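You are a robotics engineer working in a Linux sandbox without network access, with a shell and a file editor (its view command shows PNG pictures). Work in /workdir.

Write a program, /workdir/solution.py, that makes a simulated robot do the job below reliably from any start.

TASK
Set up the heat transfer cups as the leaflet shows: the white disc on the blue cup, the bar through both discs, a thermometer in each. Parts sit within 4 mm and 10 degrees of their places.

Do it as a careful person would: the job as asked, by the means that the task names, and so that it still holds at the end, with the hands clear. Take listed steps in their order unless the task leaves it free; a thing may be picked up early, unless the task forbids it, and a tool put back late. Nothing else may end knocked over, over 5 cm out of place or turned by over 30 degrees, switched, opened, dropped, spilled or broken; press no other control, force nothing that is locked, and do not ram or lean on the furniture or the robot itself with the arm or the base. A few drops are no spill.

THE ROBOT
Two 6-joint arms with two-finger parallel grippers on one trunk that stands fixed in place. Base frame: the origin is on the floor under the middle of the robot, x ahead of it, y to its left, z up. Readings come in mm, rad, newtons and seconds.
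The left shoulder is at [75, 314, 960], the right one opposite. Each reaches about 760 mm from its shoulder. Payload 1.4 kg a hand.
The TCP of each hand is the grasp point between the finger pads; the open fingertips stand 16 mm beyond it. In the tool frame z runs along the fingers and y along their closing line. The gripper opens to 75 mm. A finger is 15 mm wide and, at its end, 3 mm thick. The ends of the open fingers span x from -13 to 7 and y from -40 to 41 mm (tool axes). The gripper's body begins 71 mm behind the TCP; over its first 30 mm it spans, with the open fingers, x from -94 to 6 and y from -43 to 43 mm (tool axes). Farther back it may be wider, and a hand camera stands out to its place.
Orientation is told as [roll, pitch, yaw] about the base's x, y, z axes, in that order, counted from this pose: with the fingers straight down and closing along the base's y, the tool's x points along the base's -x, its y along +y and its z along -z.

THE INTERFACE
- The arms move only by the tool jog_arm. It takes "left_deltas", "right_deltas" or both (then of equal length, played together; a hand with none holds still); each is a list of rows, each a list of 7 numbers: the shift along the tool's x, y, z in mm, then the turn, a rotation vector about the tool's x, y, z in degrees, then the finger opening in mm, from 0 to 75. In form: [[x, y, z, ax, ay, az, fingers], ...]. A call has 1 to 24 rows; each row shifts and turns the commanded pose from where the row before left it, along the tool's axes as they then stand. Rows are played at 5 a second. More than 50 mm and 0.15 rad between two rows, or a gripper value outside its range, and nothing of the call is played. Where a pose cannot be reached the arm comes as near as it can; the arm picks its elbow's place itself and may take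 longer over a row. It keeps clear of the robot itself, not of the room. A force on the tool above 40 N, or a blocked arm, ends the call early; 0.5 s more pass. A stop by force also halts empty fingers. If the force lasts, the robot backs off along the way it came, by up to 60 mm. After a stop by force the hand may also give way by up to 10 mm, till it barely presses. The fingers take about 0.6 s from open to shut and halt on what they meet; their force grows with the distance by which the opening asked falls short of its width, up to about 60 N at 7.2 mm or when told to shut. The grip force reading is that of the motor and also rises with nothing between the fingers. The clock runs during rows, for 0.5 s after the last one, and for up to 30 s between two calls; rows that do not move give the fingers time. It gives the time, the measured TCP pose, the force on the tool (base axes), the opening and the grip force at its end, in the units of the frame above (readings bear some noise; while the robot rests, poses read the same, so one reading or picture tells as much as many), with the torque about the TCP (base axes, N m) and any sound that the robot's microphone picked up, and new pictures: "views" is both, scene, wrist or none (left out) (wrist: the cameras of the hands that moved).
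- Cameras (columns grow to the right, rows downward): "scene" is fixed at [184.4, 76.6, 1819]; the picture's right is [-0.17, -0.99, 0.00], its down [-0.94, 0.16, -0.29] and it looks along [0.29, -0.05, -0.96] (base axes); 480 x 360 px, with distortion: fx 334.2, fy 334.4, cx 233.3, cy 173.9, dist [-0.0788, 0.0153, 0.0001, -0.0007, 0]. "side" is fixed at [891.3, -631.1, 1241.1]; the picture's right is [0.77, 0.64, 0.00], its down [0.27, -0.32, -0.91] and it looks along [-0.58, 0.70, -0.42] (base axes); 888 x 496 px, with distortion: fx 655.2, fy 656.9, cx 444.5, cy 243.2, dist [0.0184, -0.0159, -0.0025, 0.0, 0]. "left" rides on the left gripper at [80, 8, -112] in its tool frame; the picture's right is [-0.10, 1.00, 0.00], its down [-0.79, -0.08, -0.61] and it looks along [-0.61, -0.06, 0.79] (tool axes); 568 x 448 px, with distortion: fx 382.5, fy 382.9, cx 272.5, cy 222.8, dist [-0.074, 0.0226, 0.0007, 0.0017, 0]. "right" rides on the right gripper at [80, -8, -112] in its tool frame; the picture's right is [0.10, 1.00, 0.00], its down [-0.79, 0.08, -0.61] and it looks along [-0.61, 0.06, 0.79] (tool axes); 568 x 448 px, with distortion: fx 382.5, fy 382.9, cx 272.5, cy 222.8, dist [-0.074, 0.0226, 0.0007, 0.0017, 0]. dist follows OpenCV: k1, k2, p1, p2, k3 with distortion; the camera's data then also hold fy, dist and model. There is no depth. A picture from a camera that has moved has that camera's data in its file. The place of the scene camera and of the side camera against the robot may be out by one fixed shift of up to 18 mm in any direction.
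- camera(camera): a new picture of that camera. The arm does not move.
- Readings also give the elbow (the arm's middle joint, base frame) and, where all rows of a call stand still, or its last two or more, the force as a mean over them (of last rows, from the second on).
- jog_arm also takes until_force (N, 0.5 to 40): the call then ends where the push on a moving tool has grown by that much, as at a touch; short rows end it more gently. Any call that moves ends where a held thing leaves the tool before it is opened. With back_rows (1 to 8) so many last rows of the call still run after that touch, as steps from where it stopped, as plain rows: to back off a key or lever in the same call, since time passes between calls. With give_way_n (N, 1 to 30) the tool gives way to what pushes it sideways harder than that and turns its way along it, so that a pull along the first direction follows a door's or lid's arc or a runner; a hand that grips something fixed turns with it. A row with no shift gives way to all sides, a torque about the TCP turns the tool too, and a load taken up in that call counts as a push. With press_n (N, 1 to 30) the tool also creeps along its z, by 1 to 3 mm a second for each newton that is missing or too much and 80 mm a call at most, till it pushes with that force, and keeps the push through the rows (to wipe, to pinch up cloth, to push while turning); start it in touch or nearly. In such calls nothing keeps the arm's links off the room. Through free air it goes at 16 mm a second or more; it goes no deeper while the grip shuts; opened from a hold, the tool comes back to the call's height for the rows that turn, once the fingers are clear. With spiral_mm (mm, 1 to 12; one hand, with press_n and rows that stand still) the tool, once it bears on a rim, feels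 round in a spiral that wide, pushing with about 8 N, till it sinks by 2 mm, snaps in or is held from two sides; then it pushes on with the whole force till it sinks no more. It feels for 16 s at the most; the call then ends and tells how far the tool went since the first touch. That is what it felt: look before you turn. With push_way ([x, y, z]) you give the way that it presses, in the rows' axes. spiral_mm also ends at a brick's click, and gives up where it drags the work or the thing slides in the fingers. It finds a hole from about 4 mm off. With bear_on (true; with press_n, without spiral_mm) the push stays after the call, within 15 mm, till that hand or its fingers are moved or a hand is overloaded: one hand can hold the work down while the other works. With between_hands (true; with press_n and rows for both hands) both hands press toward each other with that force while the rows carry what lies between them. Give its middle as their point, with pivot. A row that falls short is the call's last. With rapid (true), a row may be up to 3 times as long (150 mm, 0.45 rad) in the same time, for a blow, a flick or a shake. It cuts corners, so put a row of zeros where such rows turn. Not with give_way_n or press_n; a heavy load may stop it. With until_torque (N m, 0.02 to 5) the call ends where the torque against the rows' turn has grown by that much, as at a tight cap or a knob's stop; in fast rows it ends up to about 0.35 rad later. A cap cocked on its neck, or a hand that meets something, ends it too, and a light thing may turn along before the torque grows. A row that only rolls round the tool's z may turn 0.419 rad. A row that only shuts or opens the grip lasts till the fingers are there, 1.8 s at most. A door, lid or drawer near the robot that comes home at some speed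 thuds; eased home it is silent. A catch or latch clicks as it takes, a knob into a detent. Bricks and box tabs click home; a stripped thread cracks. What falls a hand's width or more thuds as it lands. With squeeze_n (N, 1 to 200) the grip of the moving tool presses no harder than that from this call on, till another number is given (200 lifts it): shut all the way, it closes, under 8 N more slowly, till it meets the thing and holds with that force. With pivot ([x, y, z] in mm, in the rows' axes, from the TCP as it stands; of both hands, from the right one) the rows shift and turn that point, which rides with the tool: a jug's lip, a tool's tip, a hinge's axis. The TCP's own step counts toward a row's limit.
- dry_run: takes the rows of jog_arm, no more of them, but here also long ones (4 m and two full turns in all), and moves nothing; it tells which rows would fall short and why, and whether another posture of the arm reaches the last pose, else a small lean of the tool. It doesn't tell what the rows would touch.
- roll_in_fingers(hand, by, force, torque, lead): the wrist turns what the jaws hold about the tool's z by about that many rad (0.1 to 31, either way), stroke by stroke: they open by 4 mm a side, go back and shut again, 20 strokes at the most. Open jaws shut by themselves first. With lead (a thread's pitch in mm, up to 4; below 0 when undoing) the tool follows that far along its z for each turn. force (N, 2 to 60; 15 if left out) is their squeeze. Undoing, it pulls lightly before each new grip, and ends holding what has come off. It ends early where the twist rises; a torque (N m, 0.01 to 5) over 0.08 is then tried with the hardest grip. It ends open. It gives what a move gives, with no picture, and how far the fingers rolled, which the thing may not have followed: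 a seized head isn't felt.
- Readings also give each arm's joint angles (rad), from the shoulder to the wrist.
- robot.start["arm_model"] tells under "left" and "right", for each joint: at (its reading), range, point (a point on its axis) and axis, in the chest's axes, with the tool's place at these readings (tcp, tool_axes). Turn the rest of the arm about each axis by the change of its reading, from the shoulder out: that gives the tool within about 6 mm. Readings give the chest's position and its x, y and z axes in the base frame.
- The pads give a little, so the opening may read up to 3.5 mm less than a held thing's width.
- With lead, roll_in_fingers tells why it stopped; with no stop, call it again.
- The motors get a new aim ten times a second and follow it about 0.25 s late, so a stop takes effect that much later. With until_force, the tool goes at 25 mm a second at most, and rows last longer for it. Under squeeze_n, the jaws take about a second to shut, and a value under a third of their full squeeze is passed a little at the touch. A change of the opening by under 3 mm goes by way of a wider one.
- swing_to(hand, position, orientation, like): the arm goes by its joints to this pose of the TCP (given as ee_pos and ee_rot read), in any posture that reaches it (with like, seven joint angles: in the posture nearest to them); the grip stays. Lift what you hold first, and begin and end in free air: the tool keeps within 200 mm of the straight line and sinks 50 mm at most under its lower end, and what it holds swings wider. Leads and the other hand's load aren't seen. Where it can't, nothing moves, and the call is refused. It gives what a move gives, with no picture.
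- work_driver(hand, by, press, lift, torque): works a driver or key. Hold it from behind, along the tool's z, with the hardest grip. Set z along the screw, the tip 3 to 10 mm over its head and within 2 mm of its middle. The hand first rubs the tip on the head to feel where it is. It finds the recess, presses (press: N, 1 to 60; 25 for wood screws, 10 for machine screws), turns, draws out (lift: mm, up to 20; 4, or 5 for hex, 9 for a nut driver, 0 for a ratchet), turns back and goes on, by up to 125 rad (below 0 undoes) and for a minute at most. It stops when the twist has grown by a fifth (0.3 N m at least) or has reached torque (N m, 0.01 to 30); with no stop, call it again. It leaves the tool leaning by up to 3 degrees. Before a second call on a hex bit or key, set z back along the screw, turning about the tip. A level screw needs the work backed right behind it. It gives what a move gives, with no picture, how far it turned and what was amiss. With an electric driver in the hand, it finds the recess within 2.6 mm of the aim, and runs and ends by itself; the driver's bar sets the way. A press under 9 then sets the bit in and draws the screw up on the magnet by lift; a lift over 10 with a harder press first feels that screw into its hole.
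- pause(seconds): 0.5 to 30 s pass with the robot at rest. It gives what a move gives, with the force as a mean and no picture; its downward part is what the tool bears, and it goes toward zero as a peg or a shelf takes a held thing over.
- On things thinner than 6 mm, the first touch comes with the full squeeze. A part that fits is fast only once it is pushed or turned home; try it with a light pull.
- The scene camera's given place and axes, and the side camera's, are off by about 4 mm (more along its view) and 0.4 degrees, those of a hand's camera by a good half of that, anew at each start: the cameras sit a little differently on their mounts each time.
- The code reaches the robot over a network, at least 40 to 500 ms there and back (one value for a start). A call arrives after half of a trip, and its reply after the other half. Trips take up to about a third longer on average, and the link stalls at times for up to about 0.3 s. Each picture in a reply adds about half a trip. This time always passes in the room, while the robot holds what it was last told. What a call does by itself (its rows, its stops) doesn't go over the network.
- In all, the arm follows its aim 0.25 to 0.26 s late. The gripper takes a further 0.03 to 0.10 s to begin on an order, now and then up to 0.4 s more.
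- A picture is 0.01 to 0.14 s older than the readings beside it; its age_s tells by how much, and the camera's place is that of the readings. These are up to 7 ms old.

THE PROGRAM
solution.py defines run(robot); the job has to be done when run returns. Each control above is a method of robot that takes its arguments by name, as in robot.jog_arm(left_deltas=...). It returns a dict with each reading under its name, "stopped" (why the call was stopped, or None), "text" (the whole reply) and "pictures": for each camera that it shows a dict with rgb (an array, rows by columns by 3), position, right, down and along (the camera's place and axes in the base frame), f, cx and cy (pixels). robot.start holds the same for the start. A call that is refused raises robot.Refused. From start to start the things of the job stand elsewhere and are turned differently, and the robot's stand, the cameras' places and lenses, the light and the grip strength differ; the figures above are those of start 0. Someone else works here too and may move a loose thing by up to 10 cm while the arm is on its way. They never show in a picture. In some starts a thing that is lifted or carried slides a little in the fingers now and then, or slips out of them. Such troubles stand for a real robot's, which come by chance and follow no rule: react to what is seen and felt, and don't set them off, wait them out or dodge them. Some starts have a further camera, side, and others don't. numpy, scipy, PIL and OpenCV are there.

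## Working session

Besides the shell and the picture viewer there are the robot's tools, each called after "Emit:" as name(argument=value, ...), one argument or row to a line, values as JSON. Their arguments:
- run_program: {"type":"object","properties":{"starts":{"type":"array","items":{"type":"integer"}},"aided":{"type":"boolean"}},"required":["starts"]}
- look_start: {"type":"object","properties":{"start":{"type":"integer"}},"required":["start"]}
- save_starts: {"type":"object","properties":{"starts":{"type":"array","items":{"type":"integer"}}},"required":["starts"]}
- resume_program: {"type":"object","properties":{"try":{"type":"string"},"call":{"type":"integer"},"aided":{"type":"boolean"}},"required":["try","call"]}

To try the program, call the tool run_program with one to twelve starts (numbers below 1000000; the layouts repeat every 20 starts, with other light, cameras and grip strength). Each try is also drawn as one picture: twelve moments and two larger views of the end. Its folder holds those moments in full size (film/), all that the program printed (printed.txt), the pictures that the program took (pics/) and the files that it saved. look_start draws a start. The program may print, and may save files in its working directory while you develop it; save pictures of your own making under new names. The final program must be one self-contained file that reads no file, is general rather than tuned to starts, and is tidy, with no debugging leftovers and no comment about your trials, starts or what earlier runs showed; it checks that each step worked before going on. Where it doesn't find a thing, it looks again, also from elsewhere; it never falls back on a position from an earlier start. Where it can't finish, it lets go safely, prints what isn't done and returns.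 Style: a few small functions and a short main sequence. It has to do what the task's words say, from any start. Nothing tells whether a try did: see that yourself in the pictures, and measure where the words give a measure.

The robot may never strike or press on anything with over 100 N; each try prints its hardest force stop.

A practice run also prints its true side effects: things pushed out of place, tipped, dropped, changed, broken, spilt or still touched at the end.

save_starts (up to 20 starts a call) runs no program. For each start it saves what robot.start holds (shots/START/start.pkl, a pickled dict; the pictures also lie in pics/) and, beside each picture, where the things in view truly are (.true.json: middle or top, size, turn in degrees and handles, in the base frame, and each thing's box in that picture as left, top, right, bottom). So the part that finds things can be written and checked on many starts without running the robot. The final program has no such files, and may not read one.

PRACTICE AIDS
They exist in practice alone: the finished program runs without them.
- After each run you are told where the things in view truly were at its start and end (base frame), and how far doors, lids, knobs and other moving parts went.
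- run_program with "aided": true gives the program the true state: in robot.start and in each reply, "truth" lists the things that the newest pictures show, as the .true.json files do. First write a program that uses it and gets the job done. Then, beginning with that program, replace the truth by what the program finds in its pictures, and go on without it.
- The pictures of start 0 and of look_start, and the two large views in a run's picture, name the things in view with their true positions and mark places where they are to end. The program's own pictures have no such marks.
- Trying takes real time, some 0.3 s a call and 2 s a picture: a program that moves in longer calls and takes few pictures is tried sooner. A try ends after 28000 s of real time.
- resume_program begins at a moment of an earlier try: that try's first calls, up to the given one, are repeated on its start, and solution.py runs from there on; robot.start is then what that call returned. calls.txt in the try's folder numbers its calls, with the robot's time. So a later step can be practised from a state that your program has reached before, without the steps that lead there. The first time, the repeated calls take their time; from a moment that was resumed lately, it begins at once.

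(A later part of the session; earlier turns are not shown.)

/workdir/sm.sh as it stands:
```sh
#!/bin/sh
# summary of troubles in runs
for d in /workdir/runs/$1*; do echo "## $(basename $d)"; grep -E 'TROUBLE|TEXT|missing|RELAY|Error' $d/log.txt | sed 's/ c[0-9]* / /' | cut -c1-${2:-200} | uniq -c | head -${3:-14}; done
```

Emit:
run_program(
  starts=[40,41,45,47,48,50,55,44,46,49,51,52],
  aided=true,
)

```text
start 40: the program ran to its end; ended at 1329 s after 544 calls; force stops 0; side effects: none; picture: runs/015_start40/film.png
truly, at the start (base frame, mm): weighted cup holder middle [501.0, 102.0, 752.0], turned -46.0 degrees; small sleeve middle [351.0, 14.0, 770.0], turned -15.0 degrees; small white cup middle [586.0, 284.0, 777.0], turned 159.0 degrees; small black disc middle [508.0, 376.0, 749.0], turned -45.0 degrees; small sleeve middle [418.0, 307.0, 770.0], turned -140.0 degrees; small blue cup middle [625.0, -106.0, 777.0], turned -58.0 degrees; small white disc middle [462.0, -34.0, 749.0], turned -31.0 degrees; small wrapped bar middle [680.0, -5.0, 812.0], turned -37.0 degrees; short thermometer middle [739.0, -136.0, 848.0], turned -61.0 degrees; short thermometer middle [794.0, -103.0, 848.0], turned -61.0 degrees; heat transfer leaflet middle [708.0, 392.0, 873.0], turned -43.0 degrees
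truly, at the end (base frame, mm): weighted cup holder middle [501.0, 102.0, 752.0], turned -46.0 degrees; small sleeve middle [540.0, 62.0, 780.0], turned -40.0 degrees; small white cup middle [464.0, 141.0, 793.0], turned 135.0 degrees; small black disc middle [465.0, 141.0, 833.0], turned -45.0 degrees; small sleeve middle [464.0, 142.0, 780.0], turned -161.0 degrees; small blue cup middle [540.0, 62.0, 793.0], turned -25.0 degrees; small white disc middle [540.0, 61.0, 833.0], turned 131.0 degrees; small wrapped bar middle [503.0, 101.0, 824.0], turned -47.0 degrees; short thermometer middle [547.0, 53.0, 860.0], turned -37.0 degrees; short thermometer middle [457.0, 147.0, 860.0], turned -30.0 degrees; stopwatch middle [22.0, 550.0, 748.0], turned -60.0 degrees
done
real 1125 cpu 149

start 41: the program ran to its end; ended at 1331 s after 566 calls; force stops 0; side effects: none; picture: runs/015_start41/film.png
truly, at the start (base frame, mm): weighted cup holder middle [501.0, 122.0, 752.0], turned -40.0 degrees; small sleeve middle [311.0, 111.0, 770.0], turned -179.0 degrees; small white cup middle [392.0, 301.0, 777.0], turned -88.0 degrees; small black disc middle [233.0, 233.0, 749.0], turned 115.0 degrees; small sleeve middle [390.0, 471.0, 770.0], turned -122.0 degrees; small blue cup middle [394.0, -79.0, 777.0], turned 102.0 degrees; small white disc middle [742.0, -260.0, 749.0], turned 29.0 degrees; small wrapped bar middle [697.0, 39.0, 812.0], turned -45.0 degrees; short thermometer middle [646.0, -100.0, 848.0], turned -75.0 degrees; short thermometer middle [707.0, -81.0, 848.0], turned -75.0 degrees
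truly, at the end (base frame, mm): weighted cup holder middle [501.0, 122.0, 752.0], turned -40.0 degrees; small sleeve middle [543.0, 85.0, 780.0], turned 109.0 degrees; small white cup middle [459.0, 158.0, 793.0], turned -109.0 degrees; small black disc middle [458.0, 159.0, 833.0], turned -41.0 degrees; small sleeve middle [459.0, 158.0, 780.0], turned -142.0 degrees; small blue cup middle [542.0, 85.0, 793.0], turned 72.0 degrees; small white disc middle [542.0, 85.0, 833.0], turned 139.0 degrees; small wrapped bar middle [500.0, 122.0, 824.0], turned -41.0 degrees; short thermometer middle [549.0, 78.0, 860.0], turned -34.0 degrees; short thermometer middle [450.0, 165.0, 860.0], turned -46.0 degrees; stopwatch middle [22.0, 550.0, 748.0], turned -60.0 degrees
done
real 1210 cpu 163

start 45: the program ran to its end; ended at 1429 s after 632 calls; force stops 0; side effects: none; picture: runs/015_start45/film.png
truly, at the start (base frame, mm): weighted cup holder middle [457.0, 64.0, 752.0], turned 80.0 degrees; small sleeve middle [596.0, 270.0, 770.0], turned 124.0 degrees; small white cup middle [433.0, 389.0, 777.0], turned 119.0 degrees; small black disc middle [491.0, 293.0, 749.0], turned 68.0 degrees; small sleeve middle [532.0, 400.0, 770.0], turned 160.0 degrees; small blue cup middle [591.0, 119.0, 777.0], turned -134.0 degrees; small white disc middle [511.0, -182.0, 749.0], turned -6.0 degrees; small wrapped bar middle [634.0, -153.0, 812.0], turned -81.0 degrees; short thermometer middle [430.0, -280.0, 848.0], turned -85.0 degrees; short thermometer middle [494.0, -272.0, 848.0], turned -85.0 degrees; green and blue rung middle [345.0, -590.0, 753.0], turned -176.0 degrees; drilled block middle [461.0, -275.0, 762.0], turned -85.0 degrees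; loupe middle [390.0, 670.0, 751.0], turned -70.0 degrees; green and blue rung middle [345.0, -665.0, 753.0], turned -4.0 degrees; thumb nut middle [485.0, -590.0, 749.0], turned -90.0 degrees; red and yellow rung middle [345.0, -740.0, 753.0], turned 6.0 degrees
truly, at the end (base frame, mm): weighted cup holder middle [457.0, 64.0, 752.0], turned 80.0 degrees; small sleeve middle [447.0, 9.0, 780.0], turned 78.0 degrees; small white cup middle [447.0, 8.0, 793.0], turned 80.0 degrees; small black disc middle [447.0, 8.0, 833.0], turned 80.0 degrees; small sleeve middle [466.0, 118.0, 780.0], turned 137.0 degrees; small blue cup middle [466.0, 117.0, 793.0], turned -124.0 degrees; small white disc middle [466.0, 116.0, 833.0], turned -100.0 degrees; small wrapped bar middle [457.0, 62.0, 824.0], turned -100.0 degrees; short thermometer middle [469.0, 126.0, 860.0], turned -69.0 degrees; short thermometer middle [444.0, -2.0, 860.0], turned -43.0 degrees; green and blue rung middle [345.0, -590.0, 753.0], turned -176.0 degrees; green and blue rung middle [345.0, -665.0, 753.0], turned -4.0 degrees; loupe middle [390.0, 670.0, 751.0], turned -70.0 degrees; red and yellow rung middle [345.0, -740.0, 753.0], turned 6.0 degrees
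done
real 1268 cpu 180

start 47: the program ran to its end; ended at 1399 s after 535 calls; force stops 0; side effects: none; picture: runs/015_start47/film.png
truly, at the start (base frame, mm): weighted cup holder middle [456.0, -38.0, 752.0], turned 152.0 degrees; small sleeve middle [587.0, 114.0, 770.0], turned 14.0 degrees; small white cup middle [552.0, 240.0, 777.0], turned 51.0 degrees; small black disc middle [398.0, 121.0, 749.0], turned -5.0 degrees; small sleeve middle [397.0, 297.0, 770.0], turned -120.0 degrees; small blue cup middle [363.0, -344.0, 777.0], turned 161.0 degrees; small white disc middle [733.0, -327.0, 749.0], turned -106.0 degrees; small wrapped bar middle [599.0, -229.0, 812.0], turned -80.0 degrees; short thermometer middle [503.0, -350.0, 848.0], turned -93.0 degrees; short thermometer middle [567.0, -351.0, 848.0], turned -93.0 degrees; green and blue rung middle [295.0, -640.0, 753.0], turned -176.0 degrees; green and blue rung middle [295.0, -715.0, 753.0], turned -4.0 degrees; thumb nut middle [435.0, -640.0, 749.0], turned -90.0 degrees; drilled block middle [534.0, -349.0, 762.0], turned -93.0 degrees; red and yellow rung middle [450.0, -715.0, 753.0], turned 3.0 degrees; red and yellow rung middle [295.0, -790.0, 753.0], turned 6.0 degrees
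truly, at the end (base frame, mm): weighted cup holder middle [456.0, -38.0, 752.0], turned 152.0 degrees; small sleeve middle [504.0, -64.0, 780.0], turned -29.0 degrees; small white cup middle [503.0, -64.0, 793.0], turned 11.0 degrees; small black disc middle [503.0, -64.0, 833.0], turned 155.0 degrees; small sleeve middle [406.0, -12.0, 780.0], turned -160.0 degrees; small blue cup middle [405.0, -12.0, 793.0], turned -159.0 degrees; small white disc middle [405.0, -13.0, 833.0], turned -29.0 degrees; small wrapped bar middle [454.0, -38.0, 824.0], turned -27.0 degrees; short thermometer middle [511.0, -69.0, 860.0], turned -64.0 degrees; short thermometer middle [395.0, -8.0, 860.0], turned -42.0 degrees; green and blue rung middle [295.0, -640.0, 753.0], turned -176.0 degrees; loupe middle [340.0, 620.0, 751.0], turned -70.0 degrees; green and blue rung middle [295.0, -715.0, 753.0], turned -4.0 degrees; red and yellow rung middle [295.0, -790.0, 753.0], turned 6.0 degrees; stopwatch middle [454.0, 624.0, 748.0], turned -105.0 degrees; thumb nut middle [435.0, -640.0, 749.0], turned -90.0 degrees
done
real 1088 cpu 149

start 48: the program ran to its end; ended at 1996 s after 742 calls; force stops 0; side effects: ht thermometer is still touched; picture: runs/015_start48/film.png
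truly, at the start (base frame, mm): weighted cup holder middle [485.0, 343.0, 752.0], turned -90.0 degrees; small sleeve middle [231.0, 246.0, 770.0], turned 114.0 degrees; small white cup middle [498.0, 77.0, 777.0], turned -46.0 degrees; small black disc middle [308.0, 123.0, 749.0], turned 178.0 degrees; small sleeve middle [369.0, 309.0, 770.0], turned -18.0 degrees; small blue cup middle [574.0, -129.0, 777.0], turned -88.0 degrees; small white disc middle [590.0, -395.0, 749.0], turned -130.0 degrees; small wrapped bar middle [483.0, -76.0, 812.0], turned -75.0 degrees; short thermometer middle [554.0, -297.0, 848.0], turned -74.0 degrees; short thermometer middle [615.0, -276.0, 848.0], turned -74.0 degrees; green and blue rung middle [245.0, -590.0, 753.0], turned -176.0 degrees; thumb nut middle [385.0, -590.0, 749.0], turned -90.0 degrees; green and blue rung middle [245.0, -665.0, 753.0], turned -4.0 degrees; red and yellow rung middle [400.0, -665.0, 753.0], turned 3.0 degrees; red and yellow rung middle [245.0, -740.0, 753.0], turned 6.0 degrees; bar stand middle [483.0, -76.0, 755.0], turned -75.0 degrees
truly, at the end (base frame, mm): weighted cup holder middle [485.0, 343.0, 752.0], turned -90.0 degrees; small sleeve middle [485.0, 288.0, 780.0], turned 84.0 degrees; small white cup middle [484.0, 398.0, 793.0], turned -31.0 degrees; small black disc middle [483.0, 399.0, 833.0], turned -89.0 degrees; small sleeve middle [484.0, 398.0, 780.0], turned -27.0 degrees; small blue cup middle [486.0, 289.0, 793.0], turned 107.0 degrees; small white disc middle [487.0, 289.0, 833.0], turned 96.0 degrees; small wrapped bar middle [485.0, 344.0, 824.0], turned -88.0 degrees; short thermometer middle [470.0, 282.0, 973.0], turned -40.0 degrees; short thermometer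 middle [615.0, -276.0, 848.0], turned -73.0 degrees; bar stand middle [483.0, -76.0, 755.0], turned -75.0 degrees; heat transfer leaflet middle [775.0, 65.0, 873.0], turned -94.0 degrees; drilled block middle [583.0, -285.0, 762.0], turned -73.0 degrees
FAILED Trouble('the thermometer could not be fitted')
real 1732 cpu 258

start 50: the program ran to its end; ended at 1904 s after 503 calls; force stops 0; side effects: none; picture: runs/015_start50/film.png
truly, at the start (base frame, mm): weighted cup holder middle [484.0, 12.0, 752.0], turned -24.0 degrees; small sleeve middle [346.0, -143.0, 770.0], turned -14.0 degrees; small white cup middle [547.0, 183.0, 777.0], turned 7.0 degrees; small black disc middle [725.0, 191.0, 749.0], turned -113.0 degrees; small sleeve middle [418.0, 242.0, 770.0], turned 76.0 degrees; small blue cup middle [534.0, -554.0, 777.0], turned 7.0 degrees; small white disc middle [391.0, -306.0, 749.0], turned -1.0 degrees; small wrapped bar middle [535.0, -168.0, 812.0], turned -105.0 degrees; short thermometer middle [540.0, -399.0, 848.0], turned -100.0 degrees; short thermometer middle [603.0, -407.0, 848.0], turned -100.0 degrees; loupe middle [340.0, 570.0, 751.0], turned -70.0 degrees; stopwatch middle [454.0, 574.0, 748.0], turned -105.0 degrees; green and blue rung middle [295.0, -690.0, 753.0], turned -176.0 degrees; thumb nut middle [435.0, -690.0, 749.0], turned -90.0 degrees; green and blue rung middle [295.0, -765.0, 753.0], turned -4.0 degrees; drilled block middle [571.0, -401.0, 762.0], turned -100.0 degrees
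truly, at the end (base frame, mm): weighted cup holder middle [484.0, 12.0, 752.0], turned -24.0 degrees; small sleeve middle [430.0, -128.0, 770.0], turned 94.0 degrees; small white cup middle [547.0, 183.0, 777.0], turned 7.0 degrees; small black disc middle [725.0, 191.0, 749.0], turned -113.0 degrees; small sleeve middle [418.0, 242.0, 770.0], turned 76.0 degrees; small blue cup middle [534.0, -554.0, 777.0], turned 7.0 degrees; small white disc middle [391.0, -306.0, 749.0], turned -1.0 degrees; small wrapped bar middle [535.0, -168.0, 812.0], turned -105.0 degrees; short thermometer middle [540.0, -399.0, 848.0], turned -100.0 degrees; short thermometer middle [603.0, -407.0, 848.0], turned -100.0 degrees; drilled block middle [571.0, -401.0, 762.0], turned -100.0 degrees; green and blue rung middle [295.0, -690.0, 753.0], turned -176.0 degrees; thumb nut middle [435.0, -690.0, 749.0], turned -90.0 degrees; loupe middle [340.0, 570.0, 751.0], turned -70.0 degrees; green and blue rung middle [295.0, -765.0, 753.0], turned -4.0 degrees; red and yellow rung middle [450.0, -765.0, 753.0], turned 3.0 degrees
FAILED Trouble('the sleeve could not be fitted')
real 1025 cpu 137

start 55: the program ran to its end; ended at 2312 s after 948 calls; force stops 0; side effects: none; picture: runs/015_start55/film.png
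truly, at the start (base frame, mm): weighted cup holder middle [515.0, 154.0, 752.0], turned 124.0 degrees; small sleeve middle [271.0, 221.0, 770.0], turned 28.0 degrees; small white cup middle [465.0, 410.0, 777.0], turned -82.0 degrees; small black disc middle [608.0, 458.0, 749.0], turned -167.0 degrees; small sleeve middle [282.0, 440.0, 770.0], turned -129.0 degrees; small blue cup middle [356.0, -345.0, 777.0], turned -163.0 degrees; small white disc middle [326.0, -246.0, 749.0], turned 113.0 degrees; small wrapped bar middle [485.0, -108.0, 812.0], turned -95.0 degrees; short thermometer middle [546.0, -230.0, 848.0], turned -124.0 degrees; short thermometer middle [600.0, -264.0, 848.0], turned -124.0 degrees; green and blue rung middle [245.0, -490.0, 753.0], turned -176.0 degrees; thumb nut middle [385.0, -490.0, 749.0], turned -90.0 degrees; green and blue rung middle [245.0, -565.0, 753.0], turned -4.0 degrees; red and yellow rung middle [400.0, -565.0, 753.0], turned 3.0 degrees; red and yellow rung middle [245.0, -640.0, 753.0], turned 6.0 degrees; red and yellow rung middle [400.0, -640.0, 753.0], turned 174.0 degrees
truly, at the end (base frame, mm): weighted cup holder middle [515.0, 154.0, 752.0], turned 124.0 degrees; small sleeve middle [545.0, 108.0, 780.0], turned -12.0 degrees; small white cup middle [545.0, 108.0, 793.0], turned -101.0 degrees; small black disc middle [546.0, 109.0, 833.0], turned 127.0 degrees; small sleeve middle [482.0, 200.0, 780.0], turned -79.0 degrees; small blue cup middle [482.0, 200.0, 793.0], turned -34.0 degrees; small white disc middle [483.0, 200.0, 833.0], turned -57.0 degrees; small wrapped bar middle [514.0, 154.0, 824.0], turned -56.0 degrees; short thermometer middle [478.0, 208.0, 860.0], turned -98.0 degrees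; short thermometer middle [551.0, 101.0, 860.0], turned -89.0 degrees; green and blue rung middle [245.0, -565.0, 753.0], turned -4.0 degrees; red and yellow rung middle [245.0, -640.0, 753.0], turned 6.0 degrees; green and blue rung middle [245.0, -490.0, 753.0], turned -176.0 degrees; loupe middle [290.0, 770.0, 751.0], turned -70.0 degrees; red and yellow rung middle [400.0, -565.0, 753.0], turned 3.0 degrees; thumb nut middle [385.0, -490.0, 749.0], turned -90.0 degrees
done
real 1922 cpu 264

start 44: the program ran to its end; ended at 2628 s after 1150 calls; force stops 0; side effects: none; picture: runs/015_start44/film.png
truly, at the start (base frame, mm): weighted cup holder middle [372.0, 24.0, 752.0], turned -147.0 degrees; small sleeve middle [572.0, 45.0, 770.0], turned 31.0 degrees; small white cup middle [242.0, 213.0, 777.0], turned -57.0 degrees; small black disc middle [478.0, 212.0, 749.0], turned -2.0 degrees; small sleeve middle [486.0, 326.0, 770.0], turned -92.0 degrees; small blue cup middle [424.0, -163.0, 777.0], turned -55.0 degrees; small white disc middle [319.0, -247.0, 749.0], turned -112.0 degrees; small wrapped bar middle [564.0, -244.0, 812.0], turned -72.0 degrees; short thermometer middle [539.0, -374.0, 848.0], turned -81.0 degrees; short thermometer middle [602.0, -361.0, 848.0], turned -81.0 degrees; bar stand middle [564.0, -244.0, 755.0], turned -72.0 degrees
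truly, at the end (base frame, mm): weighted cup holder middle [342.0, 89.0, 752.0], turned -147.0 degrees; small sleeve middle [295.0, 58.0, 780.0], turned 78.0 degrees; small white cup middle [386.0, 118.0, 793.0], turned -105.0 degrees; small black disc middle [386.0, 117.0, 833.0], turned -147.0 degrees; small sleeve middle [387.0, 119.0, 780.0], turned 165.0 degrees; small blue cup middle [295.0, 57.0, 793.0], turned 5.0 degrees; small white disc middle [295.0, 57.0, 833.0], turned 33.0 degrees; small wrapped bar middle [340.0, 87.0, 824.0], turned 33.0 degrees; short thermometer middle [394.0, 122.0, 860.0], turned -28.0 degrees; short thermometer middle [286.0, 50.0, 860.0], turned -20.0 degrees; green and blue rung middle [245.0, -640.0, 753.0], turned -176.0 degrees; loupe middle [290.0, 620.0, 751.0], turned -70.0 degrees; green and blue rung middle [245.0, -715.0, 753.0], turned -4.0 degrees; red and yellow rung middle [245.0, -790.0, 753.0], turned 6.0 degrees; thumb nut middle [385.0, -640.0, 749.0], turned -90.0 degrees; stopwatch middle [404.0, 624.0, 748.0], turned -105.0 degrees
done
real 2269 cpu 343

start 46: the program ran to its end; ended at 1208 s after 441 calls; force stops 0; side effects: none; picture: runs/015_start46/film.png
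truly, at the start (base frame, mm): weighted cup holder middle [339.0, 27.0, 752.0], turned -15.0 degrees; small sleeve middle [568.0, 88.0, 770.0], turned 152.0 degrees; small white cup middle [482.0, 300.0, 777.0], turned 23.0 degrees; small black disc middle [360.0, 180.0, 749.0], turned 156.0 degrees; small sleeve middle [463.0, 387.0, 770.0], turned 161.0 degrees; small blue cup middle [605.0, -249.0, 777.0], turned -98.0 degrees; small white disc middle [397.0, -137.0, 749.0], turned -68.0 degrees; small wrapped bar middle [542.0, -117.0, 812.0], turned -119.0 degrees; short thermometer middle [447.0, -268.0, 848.0], turned -94.0 degrees; short thermometer middle [511.0, -270.0, 848.0], turned -94.0 degrees; green and blue rung middle [245.0, -540.0, 753.0], turned -176.0 degrees; thumb nut middle [385.0, -540.0, 749.0], turned -90.0 degrees; green and blue rung middle [245.0, -615.0, 753.0], turned -4.0 degrees; red and yellow rung middle [400.0, -615.0, 753.0], turned 3.0 degrees; drilled block middle [478.0, -268.0, 762.0], turned -94.0 degrees; red and yellow rung middle [245.0, -690.0, 753.0], turned 6.0 degrees
truly, at the end (base frame, mm): weighted cup holder middle [339.0, 27.0, 752.0], turned -15.0 degrees; small sleeve middle [391.0, 12.0, 780.0], turned 109.0 degrees; small white cup middle [284.0, 42.0, 793.0], turned -27.0 degrees; small black disc middle [284.0, 42.0, 833.0], turned -15.0 degrees; small sleeve middle [285.0, 42.0, 780.0], turned 28.0 degrees; small blue cup middle [390.0, 12.0, 793.0], turned -78.0 degrees; small white disc middle [390.0, 13.0, 833.0], turned 164.0 degrees; small wrapped bar middle [336.0, 28.0, 824.0], turned 165.0 degrees; short thermometer middle [400.0, 10.0, 860.0], turned -51.0 degrees; short thermometer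 middle [273.0, 45.0, 860.0], turned -36.0 degrees; green and blue rung middle [245.0, -615.0, 753.0], turned -4.0 degrees; green and blue rung middle [245.0, -540.0, 753.0], turned -176.0 degrees; red and yellow rung middle [245.0, -690.0, 753.0], turned 6.0 degrees; loupe middle [290.0, 720.0, 751.0], turned -70.0 degrees; thumb nut middle [385.0, -540.0, 749.0], turned -90.0 degrees; red and yellow rung middle [400.0, -615.0, 753.0], turned 3.0 degrees
done
real 977 cpu 128

start 49: the program ran to its end; ended at 1232 s after 494 calls; force stops 0; side effects: none; picture: runs/015_start49/film.png
truly, at the start (base frame, mm): weighted cup holder middle [463.0, 60.0, 752.0], turned 137.0 degrees; small sleeve middle [661.0, 233.0, 770.0], turned 178.0 degrees; small white cup middle [484.0, 367.0, 777.0], turned 111.0 degrees; small black disc middle [638.0, 340.0, 749.0], turned -127.0 degrees; small sleeve middle [502.0, 232.0, 770.0], turned -36.0 degrees; small blue cup middle [681.0, 82.0, 777.0], turned -1.0 degrees; small white disc middle [507.0, -111.0, 749.0], turned -117.0 degrees; small wrapped bar middle [640.0, -49.0, 812.0], turned -73.0 degrees; short thermometer middle [493.0, -300.0, 848.0], turned -68.0 degrees; short thermometer middle [552.0, -273.0, 848.0], turned -68.0 degrees; green and blue rung middle [395.0, -540.0, 753.0], turned -176.0 degrees; green and blue rung middle [395.0, -615.0, 753.0], turned -4.0 degrees; red and yellow rung middle [395.0, -690.0, 753.0], turned 6.0 degrees; thumb nut middle [535.0, -540.0, 749.0], turned -90.0 degrees; drilled block middle [521.0, -285.0, 762.0], turned -68.0 degrees; red and yellow rung middle [550.0, -615.0, 753.0], turned 3.0 degrees
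truly, at the end (base frame, mm): weighted cup holder middle [463.0, 60.0, 752.0], turned 137.0 degrees; small sleeve middle [503.0, 23.0, 780.0], turned 150.0 degrees; small white cup middle [503.0, 22.0, 793.0], turned 81.0 degrees; small black disc middle [503.0, 22.0, 833.0], turned 134.0 degrees; small sleeve middle [421.0, 97.0, 780.0], turned -67.0 degrees; small blue cup middle [421.0, 96.0, 793.0], turned -21.0 degrees; small white disc middle [422.0, 97.0, 833.0], turned -42.0 degrees; small wrapped bar middle [463.0, 60.0, 824.0], turned -42.0 degrees; short thermometer middle [509.0, 14.0, 860.0], turned -37.0 degrees; short thermometer middle [415.0, 104.0, 860.0], turned -21.0 degrees; green and blue rung middle [395.0, -615.0, 753.0], turned -4.0 degrees; green and blue rung middle [395.0, -540.0, 753.0], turned -176.0 degrees; red and yellow rung middle [395.0, -690.0, 753.0], turned 6.0 degrees; loupe middle [440.0, 720.0, 751.0], turned -70.0 degrees
done
real 1091 cpu 145

start 51: the program ran to its end; ended at 1104 s after 469 calls; force stops 0; side effects: none; picture: runs/015_start51/film.png
truly, at the start (base frame, mm): weighted cup holder middle [433.0, 61.0, 752.0], turned 90.0 degrees; small sleeve middle [442.0, 254.0, 770.0], turned 10.0 degrees; small white cup middle [575.0, 217.0, 777.0], turned -174.0 degrees; small black disc middle [575.0, 329.0, 749.0], turned 74.0 degrees; small sleeve middle [361.0, 483.0, 770.0], turned 32.0 degrees; small blue cup middle [351.0, -121.0, 777.0], turned 3.0 degrees; small white disc middle [381.0, -229.0, 749.0], turned -86.0 degrees; small wrapped bar middle [564.0, -112.0, 812.0], turned -79.0 degrees; short thermometer middle [498.0, -276.0, 848.0], turned -111.0 degrees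; short thermometer middle [559.0, -297.0, 848.0], turned -111.0 degrees; green and blue rung middle [295.0, -540.0, 753.0], turned -176.0 degrees; green and blue rung middle [295.0, -615.0, 753.0], turned -4.0 degrees; thumb nut middle [435.0, -540.0, 749.0], turned -90.0 degrees; loupe middle [340.0, 720.0, 751.0], turned -70.0 degrees; red and yellow rung middle [450.0, -615.0, 753.0], turned 3.0 degrees; red and yellow rung middle [295.0, -690.0, 753.0], turned 6.0 degrees
truly, at the end (base frame, mm): weighted cup holder middle [433.0, 61.0, 752.0], turned 90.0 degrees; small sleeve middle [433.0, 5.0, 780.0], turned -33.0 degrees; small white cup middle [432.0, 5.0, 793.0], turned 145.0 degrees; small black disc middle [433.0, 5.0, 833.0], turned 90.0 degrees; small sleeve middle [432.0, 115.0, 780.0], turned 10.0 degrees; small blue cup middle [433.0, 116.0, 793.0], turned 30.0 degrees; small white disc middle [432.0, 115.0, 833.0], turned -91.0 degrees; small wrapped bar middle [432.0, 59.0, 824.0], turned -90.0 degrees; short thermometer middle [432.0, 124.0, 860.0], turned -59.0 degrees; short thermometer middle [432.0, -5.0, 860.0], turned -69.0 degrees; green and blue rung middle [295.0, -615.0, 753.0], turned -4.0 degrees; green and blue rung middle [295.0, -540.0, 753.0], turned -176.0 degrees; red and yellow rung middle [295.0, -690.0, 753.0], turned 6.0 degrees; loupe middle [340.0, 720.0, 751.0], turned -70.0 degrees; thumb nut middle [435.0, -540.0, 749.0], turned -90.0 degrees
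done
real 994 cpu 133

start 52: the program ran to its end; ended at 1118 s after 452 calls; force stops 0; side effects: none; picture: runs/015_start52/film.png
truly, at the start (base frame, mm): weighted cup holder middle [387.0, 42.0, 752.0], turned 85.0 degrees; small sleeve middle [328.0, 318.0, 770.0], turned 38.0 degrees; small white cup middle [507.0, 111.0, 777.0], turned 47.0 degrees; small black disc middle [478.0, 297.0, 749.0], turned -65.0 degrees; small sleeve middle [597.0, 399.0, 770.0], turned 61.0 degrees; small blue cup middle [604.0, -119.0, 777.0], turned -176.0 degrees; small white disc middle [295.0, -182.0, 749.0], turned 174.0 degrees; small wrapped bar middle [505.0, -121.0, 812.0], turned -91.0 degrees; short thermometer middle [481.0, -272.0, 848.0], turned -81.0 degrees; short thermometer middle [544.0, -260.0, 848.0], turned -81.0 degrees; green and blue rung middle [245.0, -540.0, 753.0], turned -176.0 degrees; thumb nut middle [385.0, -540.0, 749.0], turned -90.0 degrees; green and blue rung middle [245.0, -615.0, 753.0], turned -4.0 degrees; red and yellow rung middle [400.0, -615.0, 753.0], turned 3.0 degrees; red and yellow rung middle [245.0, -690.0, 753.0], turned 6.0 degrees; loupe middle [290.0, 720.0, 751.0], turned -70.0 degrees
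truly, at the end (base frame, mm): weighted cup holder middle [387.0, 42.0, 752.0], turned 85.0 degrees; small sleeve middle [381.0, -13.0, 780.0], turned 84.0 degrees; small white cup middle [381.0, -14.0, 793.0], turned 0.0 degrees; small black disc middle [380.0, -14.0, 833.0], turned 85.0 degrees; small sleeve middle [391.0, 96.0, 780.0], turned 28.0 degrees; small blue cup middle [391.0, 96.0, 793.0], turned -162.0 degrees; small white disc middle [390.0, 96.0, 833.0], turned -94.0 degrees; small wrapped bar middle [386.0, 40.0, 824.0], turned -95.0 degrees; short thermometer middle [390.0, 105.0, 860.0], turned -29.0 degrees; short thermometer middle [379.0, -25.0, 860.0], turned -40.0 degrees; green and blue rung middle [245.0, -615.0, 753.0], turned -4.0 degrees; green and blue rung middle [245.0, -540.0, 753.0], turned -176.0 degrees; red and yellow rung middle [245.0, -690.0, 753.0], turned 6.0 degrees; thumb nut middle [385.0, -540.0, 749.0], turned -90.0 degrees; red and yellow rung middle [400.0, -615.0, 753.0], turned 3.0 degrees; red and yellow rung middle [400.0, -690.0, 753.0], turned 174.0 degrees
done
real 947 cpu 130
```

```bash
cd /workdir && ./sm.sh 015 220 30
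```

```text
## 015_start40
      1 TROUBLE the sleeve does not go in @ ['deliver:1545', 'put_in:1519']
      1 PLAN white disc [461.6 -35.4 740.1] yaw -31 right pitch 16 cost 5.1 RELAY
      1 TROUBLE a place is out of the right arm's reach @ ['pick_up:1400', 'glide:985']
## 015_start41
      1 TROUBLE the thermometer and its place cannot be seen well @ ['deliver:1545', 'put_in:1505', 'line_up:1474']
## 015_start44
      3   missing holder
      1 TROUBLE the sleeve and its place cannot be seen well @ ['deliver:1545', 'put_in:1505', 'line_up:1474']
      2   missing holder
      1 TROUBLE the sleeve and its place cannot be seen well @ ['deliver:1545', 'put_in:1505', 'line_up:1474']
      1   missing black disc
      1   missing white cup
      1 TROUBLE the sleeve and its place cannot be seen well @ ['set_aside:1559', 'deliver:1545', 'put_in:1505', 'line_up:1474']
      2   missing holder
      1 TROUBLE the sleeve does not go in @ ['deliver:1545', 'put_in:1519']
      4   missing holder
      1 TROUBLE the sleeve does not go in @ ['deliver:1545', 'put_in:1519']
      1 TROUBLE the left arm stopped: out of reach @ ['deliver:1545', 'put_in:1505', 'line_up:1475', 'trim:1008', 'follow:974', 'play:964']
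      1   TEXT 486 stopped in row 1 (left hand): the arm was blocked; the commanded pose is now the measured one ['stops so far: 1', 'stopped in row 1 (left hand): the arm was blocked; the commanded pose is now the measured one'
      1 TROUBLE the left arm stopped: stopped in row 1 (left hand): the arm was blocked; the commanded pose is now the measured one @ ['set_aside:1559', 'deliver:1545', 'put_in:1502', 'see_load:1411', 'look:1151', 'picture:1033'
      1   TEXT 487 None ['stops so far: 1']
      1   TEXT 488 None ['stops so far: 1']
      1   TEXT 490 None ['stops so far: 1']
      1   TEXT 491 None ['stops so far: 1']
      1   TEXT 492 None ['stops so far: 1']
      1   TEXT 494 None ['stops so far: 1']
      1   TEXT 495 None ['stops so far: 1']
      1   TEXT 496 None ['stops so far: 1']
      1   TEXT 497 None ['stops so far: 1']
      1   TEXT 498 None ['stops so far: 1']
      1   TEXT 499 None ['stops so far: 1']
      1   TEXT 500 None ['stops so far: 1']
      1   TEXT 501 None ['stops so far: 1']
      1   missing blue cup
      1   TEXT 503 None ['stops so far: 1']
      1   TEXT 504 None ['stops so far: 1']
## 015_start45
      1 PLAN white disc [ 515.5 -170.8  740. ] yaw -5 right pitch 12 cost 5.2 RELAY
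      2 TROUBLE the thermometer cannot be brought to its place @ ['deliver:1545', 'put_in:1499']
## 015_start46
## 015_start47
      1   missing black disc
      2 TROUBLE the black disc cannot be brought to its place @ ['deliver:1545', 'put_in:1499']
      1 PLAN black disc [386.4 210.8 740. ] yaw -25 left pitch 16 cost 5.0 RELAY
## 015_start48
      1 PLAN blue cup [ 565.  -128.1  740. ] yaw -0 right pitch 20 cost 5.2 RELAY
      1 PLAN white disc [ 583.2 -393.8  740. ] yaw -131 right pitch 20 cost 5.0 RELAY
      1 PLAN thermometer [ 547.7 -290.4  748.1] yaw 0 right pitch 80 cost 10.4 RELAY
      1 TROUBLE the thermometer and its place cannot be seen well @ ['deliver:1545', 'put_in:1505', 'line_up:1474']
      1 TROUBLE the thermometer cannot be brought to its place @ ['deliver:1545', 'put_in:1499']
      7 TROUBLE the thermometer and its place cannot be seen well @ ['set_aside:1559', 'deliver:1545', 'put_in:1505', 'line_up:1474']
      2 TROUBLE the thermometer cannot be brought to its place @ ['set_aside:1559', 'deliver:1545', 'put_in:1499']
## 015_start49
## 015_start50
      1   TEXT 26 stopped in row 9 (right hand): the held thing left the tool; the commanded pose is now the measured one ['stopped in row 9 (right hand): the held thing left the tool; the commanded pose is now the measured one'
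      1 TROUBLE the right arm stopped: stopped in row 9 (right hand): the held thing left the tool; the commanded pose is now the measured one @ ['deliver:1545', 'put_in:1501', 'travel:1022', 'follow:974', 'play:964']
     11 TROUBLE the sleeve is nowhere to be seen @ ['take_stock:1571', 'survey:1203']
## 015_start51
## 015_start52
## 015_start55
      2 TROUBLE the white disc does not go in @ ['deliver:1545', 'put_in:1519']
      1   missing white disc
      1 TROUBLE the white disc or a neighbour is not where it was @ ['pick_up:1390']
```

```bash
cd /workdir && head -30 runs/015_start50/log.txt | cut -c1-250; ls runs/015_start50 | head -30; ls runs/015_start50/pics | head -20; head -40 runs/015_start50/calls.txt | cut -c1-200
```

```text
pic 1 c3 t11 scene [0.58 s2] lea 0.68/96 | [0.78 s4] hol 0.91/101 | [0.41 s0] sta 0.83/32,bar 0.29/62 | [0.42 s9] blo 0.79/38,the 0.28/40,the 0.45/44 | [0.36 s0] blc 0.53/34 | [0.71 s0] whi 0.96/43 | [0.35 s0] bli 0.50/36 | [0.65 s0] sle 0.89/40 | [0
pic 2 c6 t27 left [0.87 s9] hol 0.94/452
pic  label [-41.4 144.2 190. ] 41 [101.  80.  57.]
pic 3 c12 t53 right [0.89 s1] hol 0.92/462
pic  label [ -37.4 -137.7  189.9] 41 [108.  37.  34.]
FOUND lea [802.8 -92.8] -105; hol [486.4   9.2] -24; sta [ 536.3 -169.7] 75; blo [ 570.1 -401.5] 79; blc [ 534.5 -555.8] 0; whi [ 392.3 -306.3] 0; bli [723.6 185.8] -0; sle [ 348.1 -144.7] 0; sle [420.9 237.8] -0; whc [550.1 181.1] 0; bar [ 536.3 -16
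=== STEP 0 after call 12 t 53 real 31
pic  slot white disc 90 0.13/0.10
pic 4 c15 t62 right [0.66 s1] whi 0.97/33 | [0.70 s2] sle 0.76/210
PLAN sleeve [ 349.3 -145.   740. ] yaw 0 right pitch 24 cost 0.1 direct
pic 5 c18 t71 right [0.69 s4] sle 0.74/272
  grip c23 opening 59.0 force 27.1 point [-4.   0.1  2.7]
pic 6 c25 t86 right [0.65 s1] sle 0.69/285
  TEXT 26 stopped in row 9 (right hand): the held thing left the tool; the commanded pose is now the measured one ['stopped in row 9 (right hand): the held thing left the tool; the commanded pose is now the measured one']
TROUBLE c26 the right arm stopped: stopped in row 9 (right hand): the held thing left the tool; the commanded pose is now the measured one @ ['deliver:1545', 'put_in:1501', 'travel:1022', 'follow:974', 'play:964']
pic 7 c30 t100 scene 
pic 8 c33 t111 left [0.86 s1] hol 0.94/182 | [0.74 s3] sle 0.84/130 | [0.71 s1] whc 0.82/98
pic 9 c33 t111 left 
pic  slot white disc 0 1.00/0.64
pic 10 c38 t131 right [0.60 s0] sta 0.91/29 | [0.70 s5] blo 0.88/106,the 0.66/75,the 0.65/48 | [0.81 s2] whi 0.93/105 | [0.81 s0] whi 0.93/105
pic 11 c38 t131 right 
pic 12 c43 t154 left [0.82 s6] hol 0.92/154
pic 13 c43 t154 left 
pic  slot black disc 252 0.92/0.66
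pic 14 c46 t166 left [0.78 s1] hol 0.88/124 | [0.57 s1] bar 0.66/99 | NO[0.33 s0] sta 0.45/42 | [0.41 s3] bli 0.48/119 | [0.64 s1] bli 0.72/120 | [0.53 s14] whc 0.65/146
pic 15 c46 t166 left 
pic 16 c49 t181 left [0.78 s2] sle 0.92/92
pic 17 c49 t181 left 
pic 18 c54 t198 right 
pic 19 c54 t198 right 
b002.pkl
b003.pkl
b004.pkl
b005.pkl
b006.pkl
b008.pkl
b010.pkl
b012.pkl
b014.pkl
b016.pkl
b018.pkl
b020.pkl
b022.pkl
b024.pkl
b026.pkl
b029.pkl
b031.pkl
b033.pkl
b035.pkl
b037.pkl
b039.pkl
b041.pkl
b043.pkl
b045.pkl
b047.pkl
b050.pkl
b052.pkl
b054.pkl
b056.pkl
b058.pkl
000_left.json
000_left.png
000_right.json
000_right.png
000_scene.json
000_scene.png
000_side.json
000_side.png
005_scene.json
005_scene.png
010_left.json
010_left.png
020_right.json
020_right.png
024_right.json
024_right.png
029_right.json
029_right.png
038_right.json
038_right.png
1 5.3 s jog_arm
2 10.9 s jog_arm
3 11.2 s camera
4 20.4 s jog_arm
5 26.0 s jog_arm
6 27.0 s jog_arm
7 33.4 s jog_arm
8 39.0 s jog_arm
9 44.7 s jog_arm
10 50.3 s jog_arm
11 51.9 s jog_arm
12 52.9 s jog_arm
13 59.5 s jog_arm
14 60.5 s jog_arm
15 61.5 s jog_arm
16 64.6 s jog_arm
17 69.9 s jog_arm
18 70.9 s jog_arm
19 73.8 s jog_arm
20 75.4 s jog_arm
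21 77.8 s jog_arm
22 78.8 s jog_arm
23 81.4 s jog_arm
24 84.6 s jog_arm
25 85.6 s jog_arm
26 89.0 s jog_arm
27 89.9 s jog_arm
28 95.6 s jog_arm
29 99.8 s jog_arm
30 100.1 s camera
31 106.0 s jog_arm
32 109.6 s jog_arm
33 110.6 s jog_arm
34 117.8 s jog_arm
35 121.3 s jog_arm
36 126.9 s jog_arm
37 129.9 s jog_arm
38 130.9 s jog_arm
39 138.8 s jog_arm
40 141.8 s jog_arm
```

View /workdir/runs/015_start50/film.png

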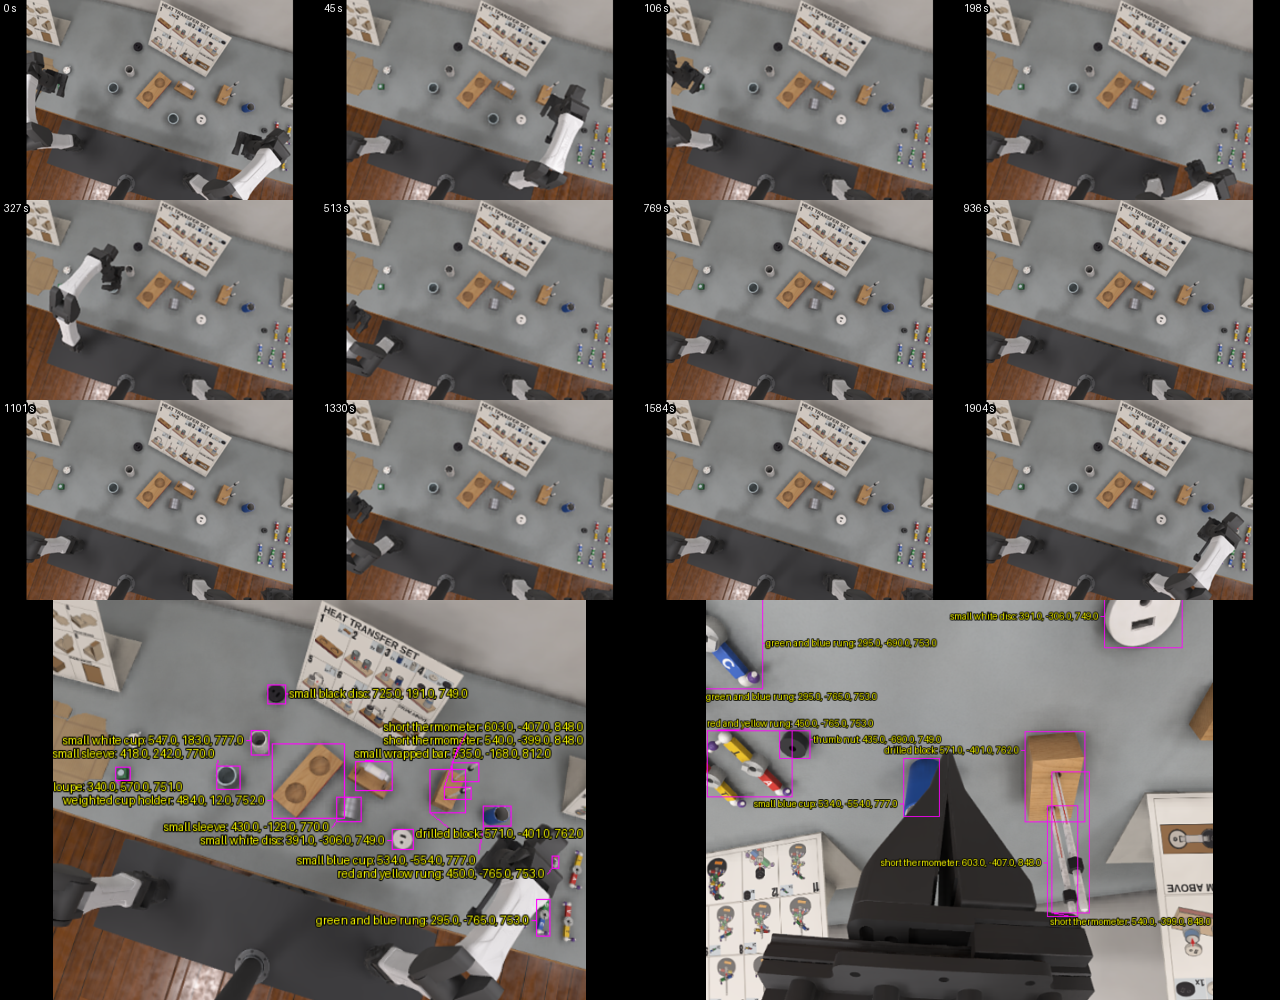

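```bash
cd /workdir && grep -n -A75 'STEP 7' runs/015_start48/log.txt | cut -c1-230
```

```text
239:=== STEP 7 after call 388 t 958 real 763
240-pic 90 c393 t977 right [0.82 s9] blo 0.94/130,the 0.83/98,the 0.86/107
241-PLAN thermometer [ 547.7 -290.4  748.1] yaw 0 right pitch 80 cost 10.4 RELAY
242-pic 91 c397 t992 right [0.60 s7] the 0.63/88,the 0.70/114
243-pic 92 c399 t995 right [0.58 s7] the 0.65/88,the 0.65/115
244-  grip c403 opening 5.8 force 31.9 point [-5.3  0.7  1.5]
245-pic 93 c405 t1010 right [0.54 s0] the 0.80/32 | [0.56 s4] the 0.65/124
246-pic 94 c408 t1022 right [0.50 s8] the 0.60/123
247-pic 95 c412 t1029 right [0.55 s2] the 0.62/121
248-pic 96 c415 t1039 left [0.70 s7] hol 0.85/108,whi 0.66/121,bli 0.79/121,sle 0.70/44,sle 0.78/97,bar 0.60/101 | NO[0.22 s0] whc 0.50/12 | [0.62 s4] the 0.74/87
249-pic 97 c418 t1052 left [0.74 s8] hol 0.87/193,whi 0.74/81,bli 0.81/57,sle 0.65/58,sle 0.70/63,bar 0.65/68 | [0.59 s16] the 0.75/94
250-pic 98 c421 t1062 left [0.73 s4] hol 0.85/160,whi 0.66/96,bli 0.75/88,sle 0.73/81,sle 0.75/76,bar 0.73/77 | [0.54 s1] the 0.62/110
251-pic 99 c423 t1070 left [0.73 s2] hol 0.80/105,whi 0.76/100,bli 0.74/85,sle 0.78/91,bar 0.69/107 | [0.60 s0] the 0.69/95
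252-   trim [10.1  3.   1.7  1.4  2.1  3.2]
253-pic 100 c430 t1084 left [0.72 s3] hol 0.80/104,whi 0.70/100,bli 0.73/79,sle 0.80/91,bar 0.71/108 | [0.54 s0] the 0.62/107
254-pic 101 c431 t1087 right [0.56 s1] the 0.63/123
255-pic 102 c435 t1101 left [0.76 s3] hol 0.89/195,whi 0.77/79,bli 0.78/44,sle 0.63/58,sle 0.66/64 | NO[0.20 s1] whc 0.42/14 | NO[0.34 s0] bar 0.42/59 | [0.53 s1] the 0.62/90
256-   trim [2.2 1.4 1.4 4.  5.  3.3]
257-pic 103 c442 t1114 left [0.74 s12] hol 0.90/194,whi 0.80/79,bli 0.78/45,sle 0.59/59,sle 0.64/64 | NO[0.23 s1] whc 0.46/15 | NO[0.31 s5] bar 0.41/59 | [0.50 s1] the 0.59/90
258-pic 104 c443 t1116 right [0.48 s1] the 0.55/123
259-pic 105 c446 t1127 left [0.67 s32] hol 0.86/134,whi 0.60/97,bli 0.81/83,sle 0.72/80,sle 0.74/76,bar 0.69/82 | [0.53 s19] the 0.68/114
260-   trim [1.2 2.9 1.3 1.1]
261-pic 106 c450 t1135 left [0.70 s24] hol 0.86/136,whi 0.62/96,bli 0.79/85,sle 0.73/81,sle 0.79/76,bar 0.70/82 | [0.60 s3] the 0.70/112
262-pic 107 c451 t1136 right [0.56 s0] the 0.64/120
263-pic 108 c453 t1143 left [0.68 s21] hol 0.79/103,whi 0.69/101,bli 0.77/77,sle 0.78/92,bar 0.69/110 | [0.56 s5] the 0.66/106
264-   trim [2.2 2.5 1.7 1.3]
265-pic 109 c457 t1151 left [0.68 s15] hol 0.79/102,whi 0.68/100,bli 0.77/73,sle 0.76/92,bar 0.68/110 | [0.55 s5] the 0.65/104
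266-pic 110 c458 t1152 right [0.58 s1] the 0.65/120
267-  hover c458 xyz [ 0.7  0.3 86.6] rot [ 0.1 -0.5 -0.9] sd 1.01 point [-4.3  0.1 -2. ]
268-    lower 83.1 xyz [ 0.9  0.3 86.3] rot [ 0.1 -0.5 -1. ] F [0.6 1.7 1.1]
269-    lower 79.6 xyz [ 1.1 -0.2 85.7] rot [ 0.1 -0.4 -1.1] F [-0.9 -2.4  0. ]
270-pic 111 c465 t1162 right [0.59 s1] the 0.67/123
271-pic 112 c467 t1167 left [0.69 s16] hol 0.83/107,whi 0.68/122,bli 0.80/123,sle 0.59/27,sle 0.76/97,bar 0.61/105 | NO[0.27 s1] blc 0.60/12 | [0.62 s1] the 0.73/95
272-pic 113 c470 t1180 left [0.73 s9] hol 0.83/195,whi 0.81/81,bli 0.80/58,sle 0.64/60,sle 0.70/62,bar 0.67/68 | [0.61 s7] the 0.74/96
273-   trim [5.8 4.1 1.5 0.8 1.3 0.7]
274-pic 114 c476 t1192 left [0.73 s4] hol 0.83/196,whi 0.74/81,bli 0.81/58,sle 0.61/59,sle 0.72/62,bar 0.65/69 | [0.66 s1] the 0.77/95
275-pic 115 c477 t1194 right [0.53 s9] the 0.64/121
276-pic 116 c480 t1203 left [0.74 s3] hol 0.85/154,whi 0.64/96,bli 0.83/82,sle 0.75/81,sle 0.79/76,bar 0.71/77 | [0.58 s8] the 0.70/114
277-   trim [1.4 1.3 2.9 1.3 1.3 1.4]
278-pic 117 c487 t1217 left [0.74 s6] hol 0.86/162,whi 0.65/92,bli 0.82/83,sle 0.75/81,sle 0.76/76,bar 0.72/76 | [0.64 s0] the 0.73/106
279-pic 118 c488 t1219 right [0.55 s1] the 0.62/122
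280-pic 119 c490 t1225 left [0.72 s5] hol 0.79/102,whi 0.75/97,bli 0.77/60,sle 0.78/92,bar 0.71/109 | [0.59 s6] the 0.70/118
281-   trim [3.3 1.5 1.5 2.1 3.  2.7]
282-pic 120 c497 t1241 left [0.72 s6] hol 0.78/101,whi 0.73/101,bli 0.80/59,sle 0.75/93,bar 0.74/108 | [0.59 s1] the 0.67/113
283-pic 121 c498 t1243 right [0.58 s0] the 0.65/123
284-pic 122 c502 t1258 left [0.75 s3] hol 0.89/198,whi 0.78/80,bli 0.96/36,sle 0.64/58,sle 0.72/64,bar 0.46/60 | NO[0.24 s1] whc 0.49/14 | [0.53 s2] the 0.62/91
285-   trim [1.9 2.3 1.5]
286-pic 123 c505 t1264 left [0.74 s5] hol 0.90/198,whi 0.79/80,bli 0.96/36,sle 0.65/58,sle 0.68/64,bar 0.47/60 | NO[0.24 s0] whc 0.49/14 | [0.52 s6] the 0.63/91
287-pic 124 c506 t1266 right [0.50 s1] the 0.56/124
288-  hover c506 xyz [-0.3  0.3 86.2] rot [-0.2  0.2 -0.6] sd 0.53 point [-4.2  0.1 -2.1]
289-    lower 82.7 xyz [-0.1  0.5 85.7] rot [-0.2  0.2 -0.7] F [0.  0.2 0.2]
290-    lower 79.2 xyz [-0.6  0.4 84.6] rot [-0.3  0.2 -0.7] F [0.1 0.7 0.8]
291-    lower 75.7 xyz [-1.4 -0.7 78.9] rot [-0.6  0.7 -0.7] F [-1.3 -2.3 -0.9]
292-    lower 72.2 xyz [-1.4 -0.6 78.8] rot [-0.6  0.7 -0.7] F [-1.5 -1.9  1.4]
293-pic 125 c515 t1278 right [0.54 s4] the 0.62/123
294-pic 126 c519 t1293 left [0.68 s12] hol 0.83/92,whi 0.66/121,bli 0.81/111,sle 0.68/50,sle 0.75/96,bar 0.60/103 | NO[0.28 s1] blc 0.64/12 | [0.54 s1] the 0.62/106
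295-pic 127 c522 t1305 left [0.72 s7] hol 0.83/196,whi 0.75/80,bli 0.82/57,sle 0.59/59,sle 0.70/63,bar 0.71/67 | [0.62 s4] the 0.74/94
296-pic 128 c525 t1318 left [0.70 s6] hol 0.79/102,whi 0.72/105,bli 0.73/76,sle 0.78/92,bar 0.64/109 | [0.59 s2] the 0.69/98
297-   trim [3.4 1.9 1.7 2.2 3.4 2.8]
298-pic 129 c532 t1332 left [0.71 s3] hol 0.78/101,whi 0.71/101,bli 0.74/70,sle 0.78/92,bar 0.68/109 | [0.59 s4] the 0.68/117
299-pic 130 c533 t1333 right [0.57 s1] the 0.65/123
300-pic 131 c535 t1340 left [0.68 s4] hol 0.84/93,whi 0.60/119,bli 0.81/114,sle 0.68/46,sle 0.79/96,bar 0.53/101 | NO[0.28 s0] blc 0.65/12 | [0.56 s1] the 0.64/107
301-   trim [3.  4.3 2.7 1.3 0.3]
302-pic 132 c540 t1350 left [0.70 s10] hol 0.85/98,whi 0.65/124,bli 0.81/113,sle 0.71/48,sle 0.79/96,bar 0.59/101 | NO[0.26 s0] blc 0.59/12 | NO[0.20 s0] whc 0.46/12 | [0.54 s1] the 0.62/102
303-pic 133 c541 t1353 right [0.57 s0] the 0.64/123
304-pic 134 c544 t1364 left [0.74 s4] hol 0.84/195,whi 0.77/81,bli 0.82/57,sle 0.67/60,sle 0.70/61,bar 0.66/69 | [0.65 s4] the 0.77/94
305-   trim [1.9 1.6 1.1]
306-pic 135 c547 t1370 left [0.73 s3] hol 0.84/196,whi 0.76/82,bli 0.80/57,sle 0.65/60,sle 0.70/61,bar 0.65/68 | [0.65 s3] the 0.77/94
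307-pic 136 c548 t1371 right [0.54 s2] the 0.61/123
308-   trim [0.6]
309-  hover c548 xyz [ 2.   0.6 89. ] rot [-0.3 -0.7 -0. ] sd 0.62 point [-4.1  0.1 -2.4]
310-    lower 85.5 xyz [ 2.1  0.2 88.3] rot [-0.3 -0.6 -0.1] F [-1.7 -2.6  1. ]
311-    lower 82.0 xyz [ 0.9 -0.8 82.4] rot [-0.6 -0.2 -0.2] F [-2.  -1.8 -0.1]
312-    lower 78.5 xyz [ 0.6 -1.2 80.8] rot [-0.8  0.  -0.1] F [-2.1 -2.6 -0.3]
313-    lower 75.0 xyz [ 0.1 -1.4 74.9] rot [-1.   0.3 -0.2] F [-2.7 -3.3 -0.3]
314-    lower 62.9 xyz [ 1.   0.4 63.4] rot [-0.2 -0.2  0. ] F [ 2.7  4.2 -0.3]
```

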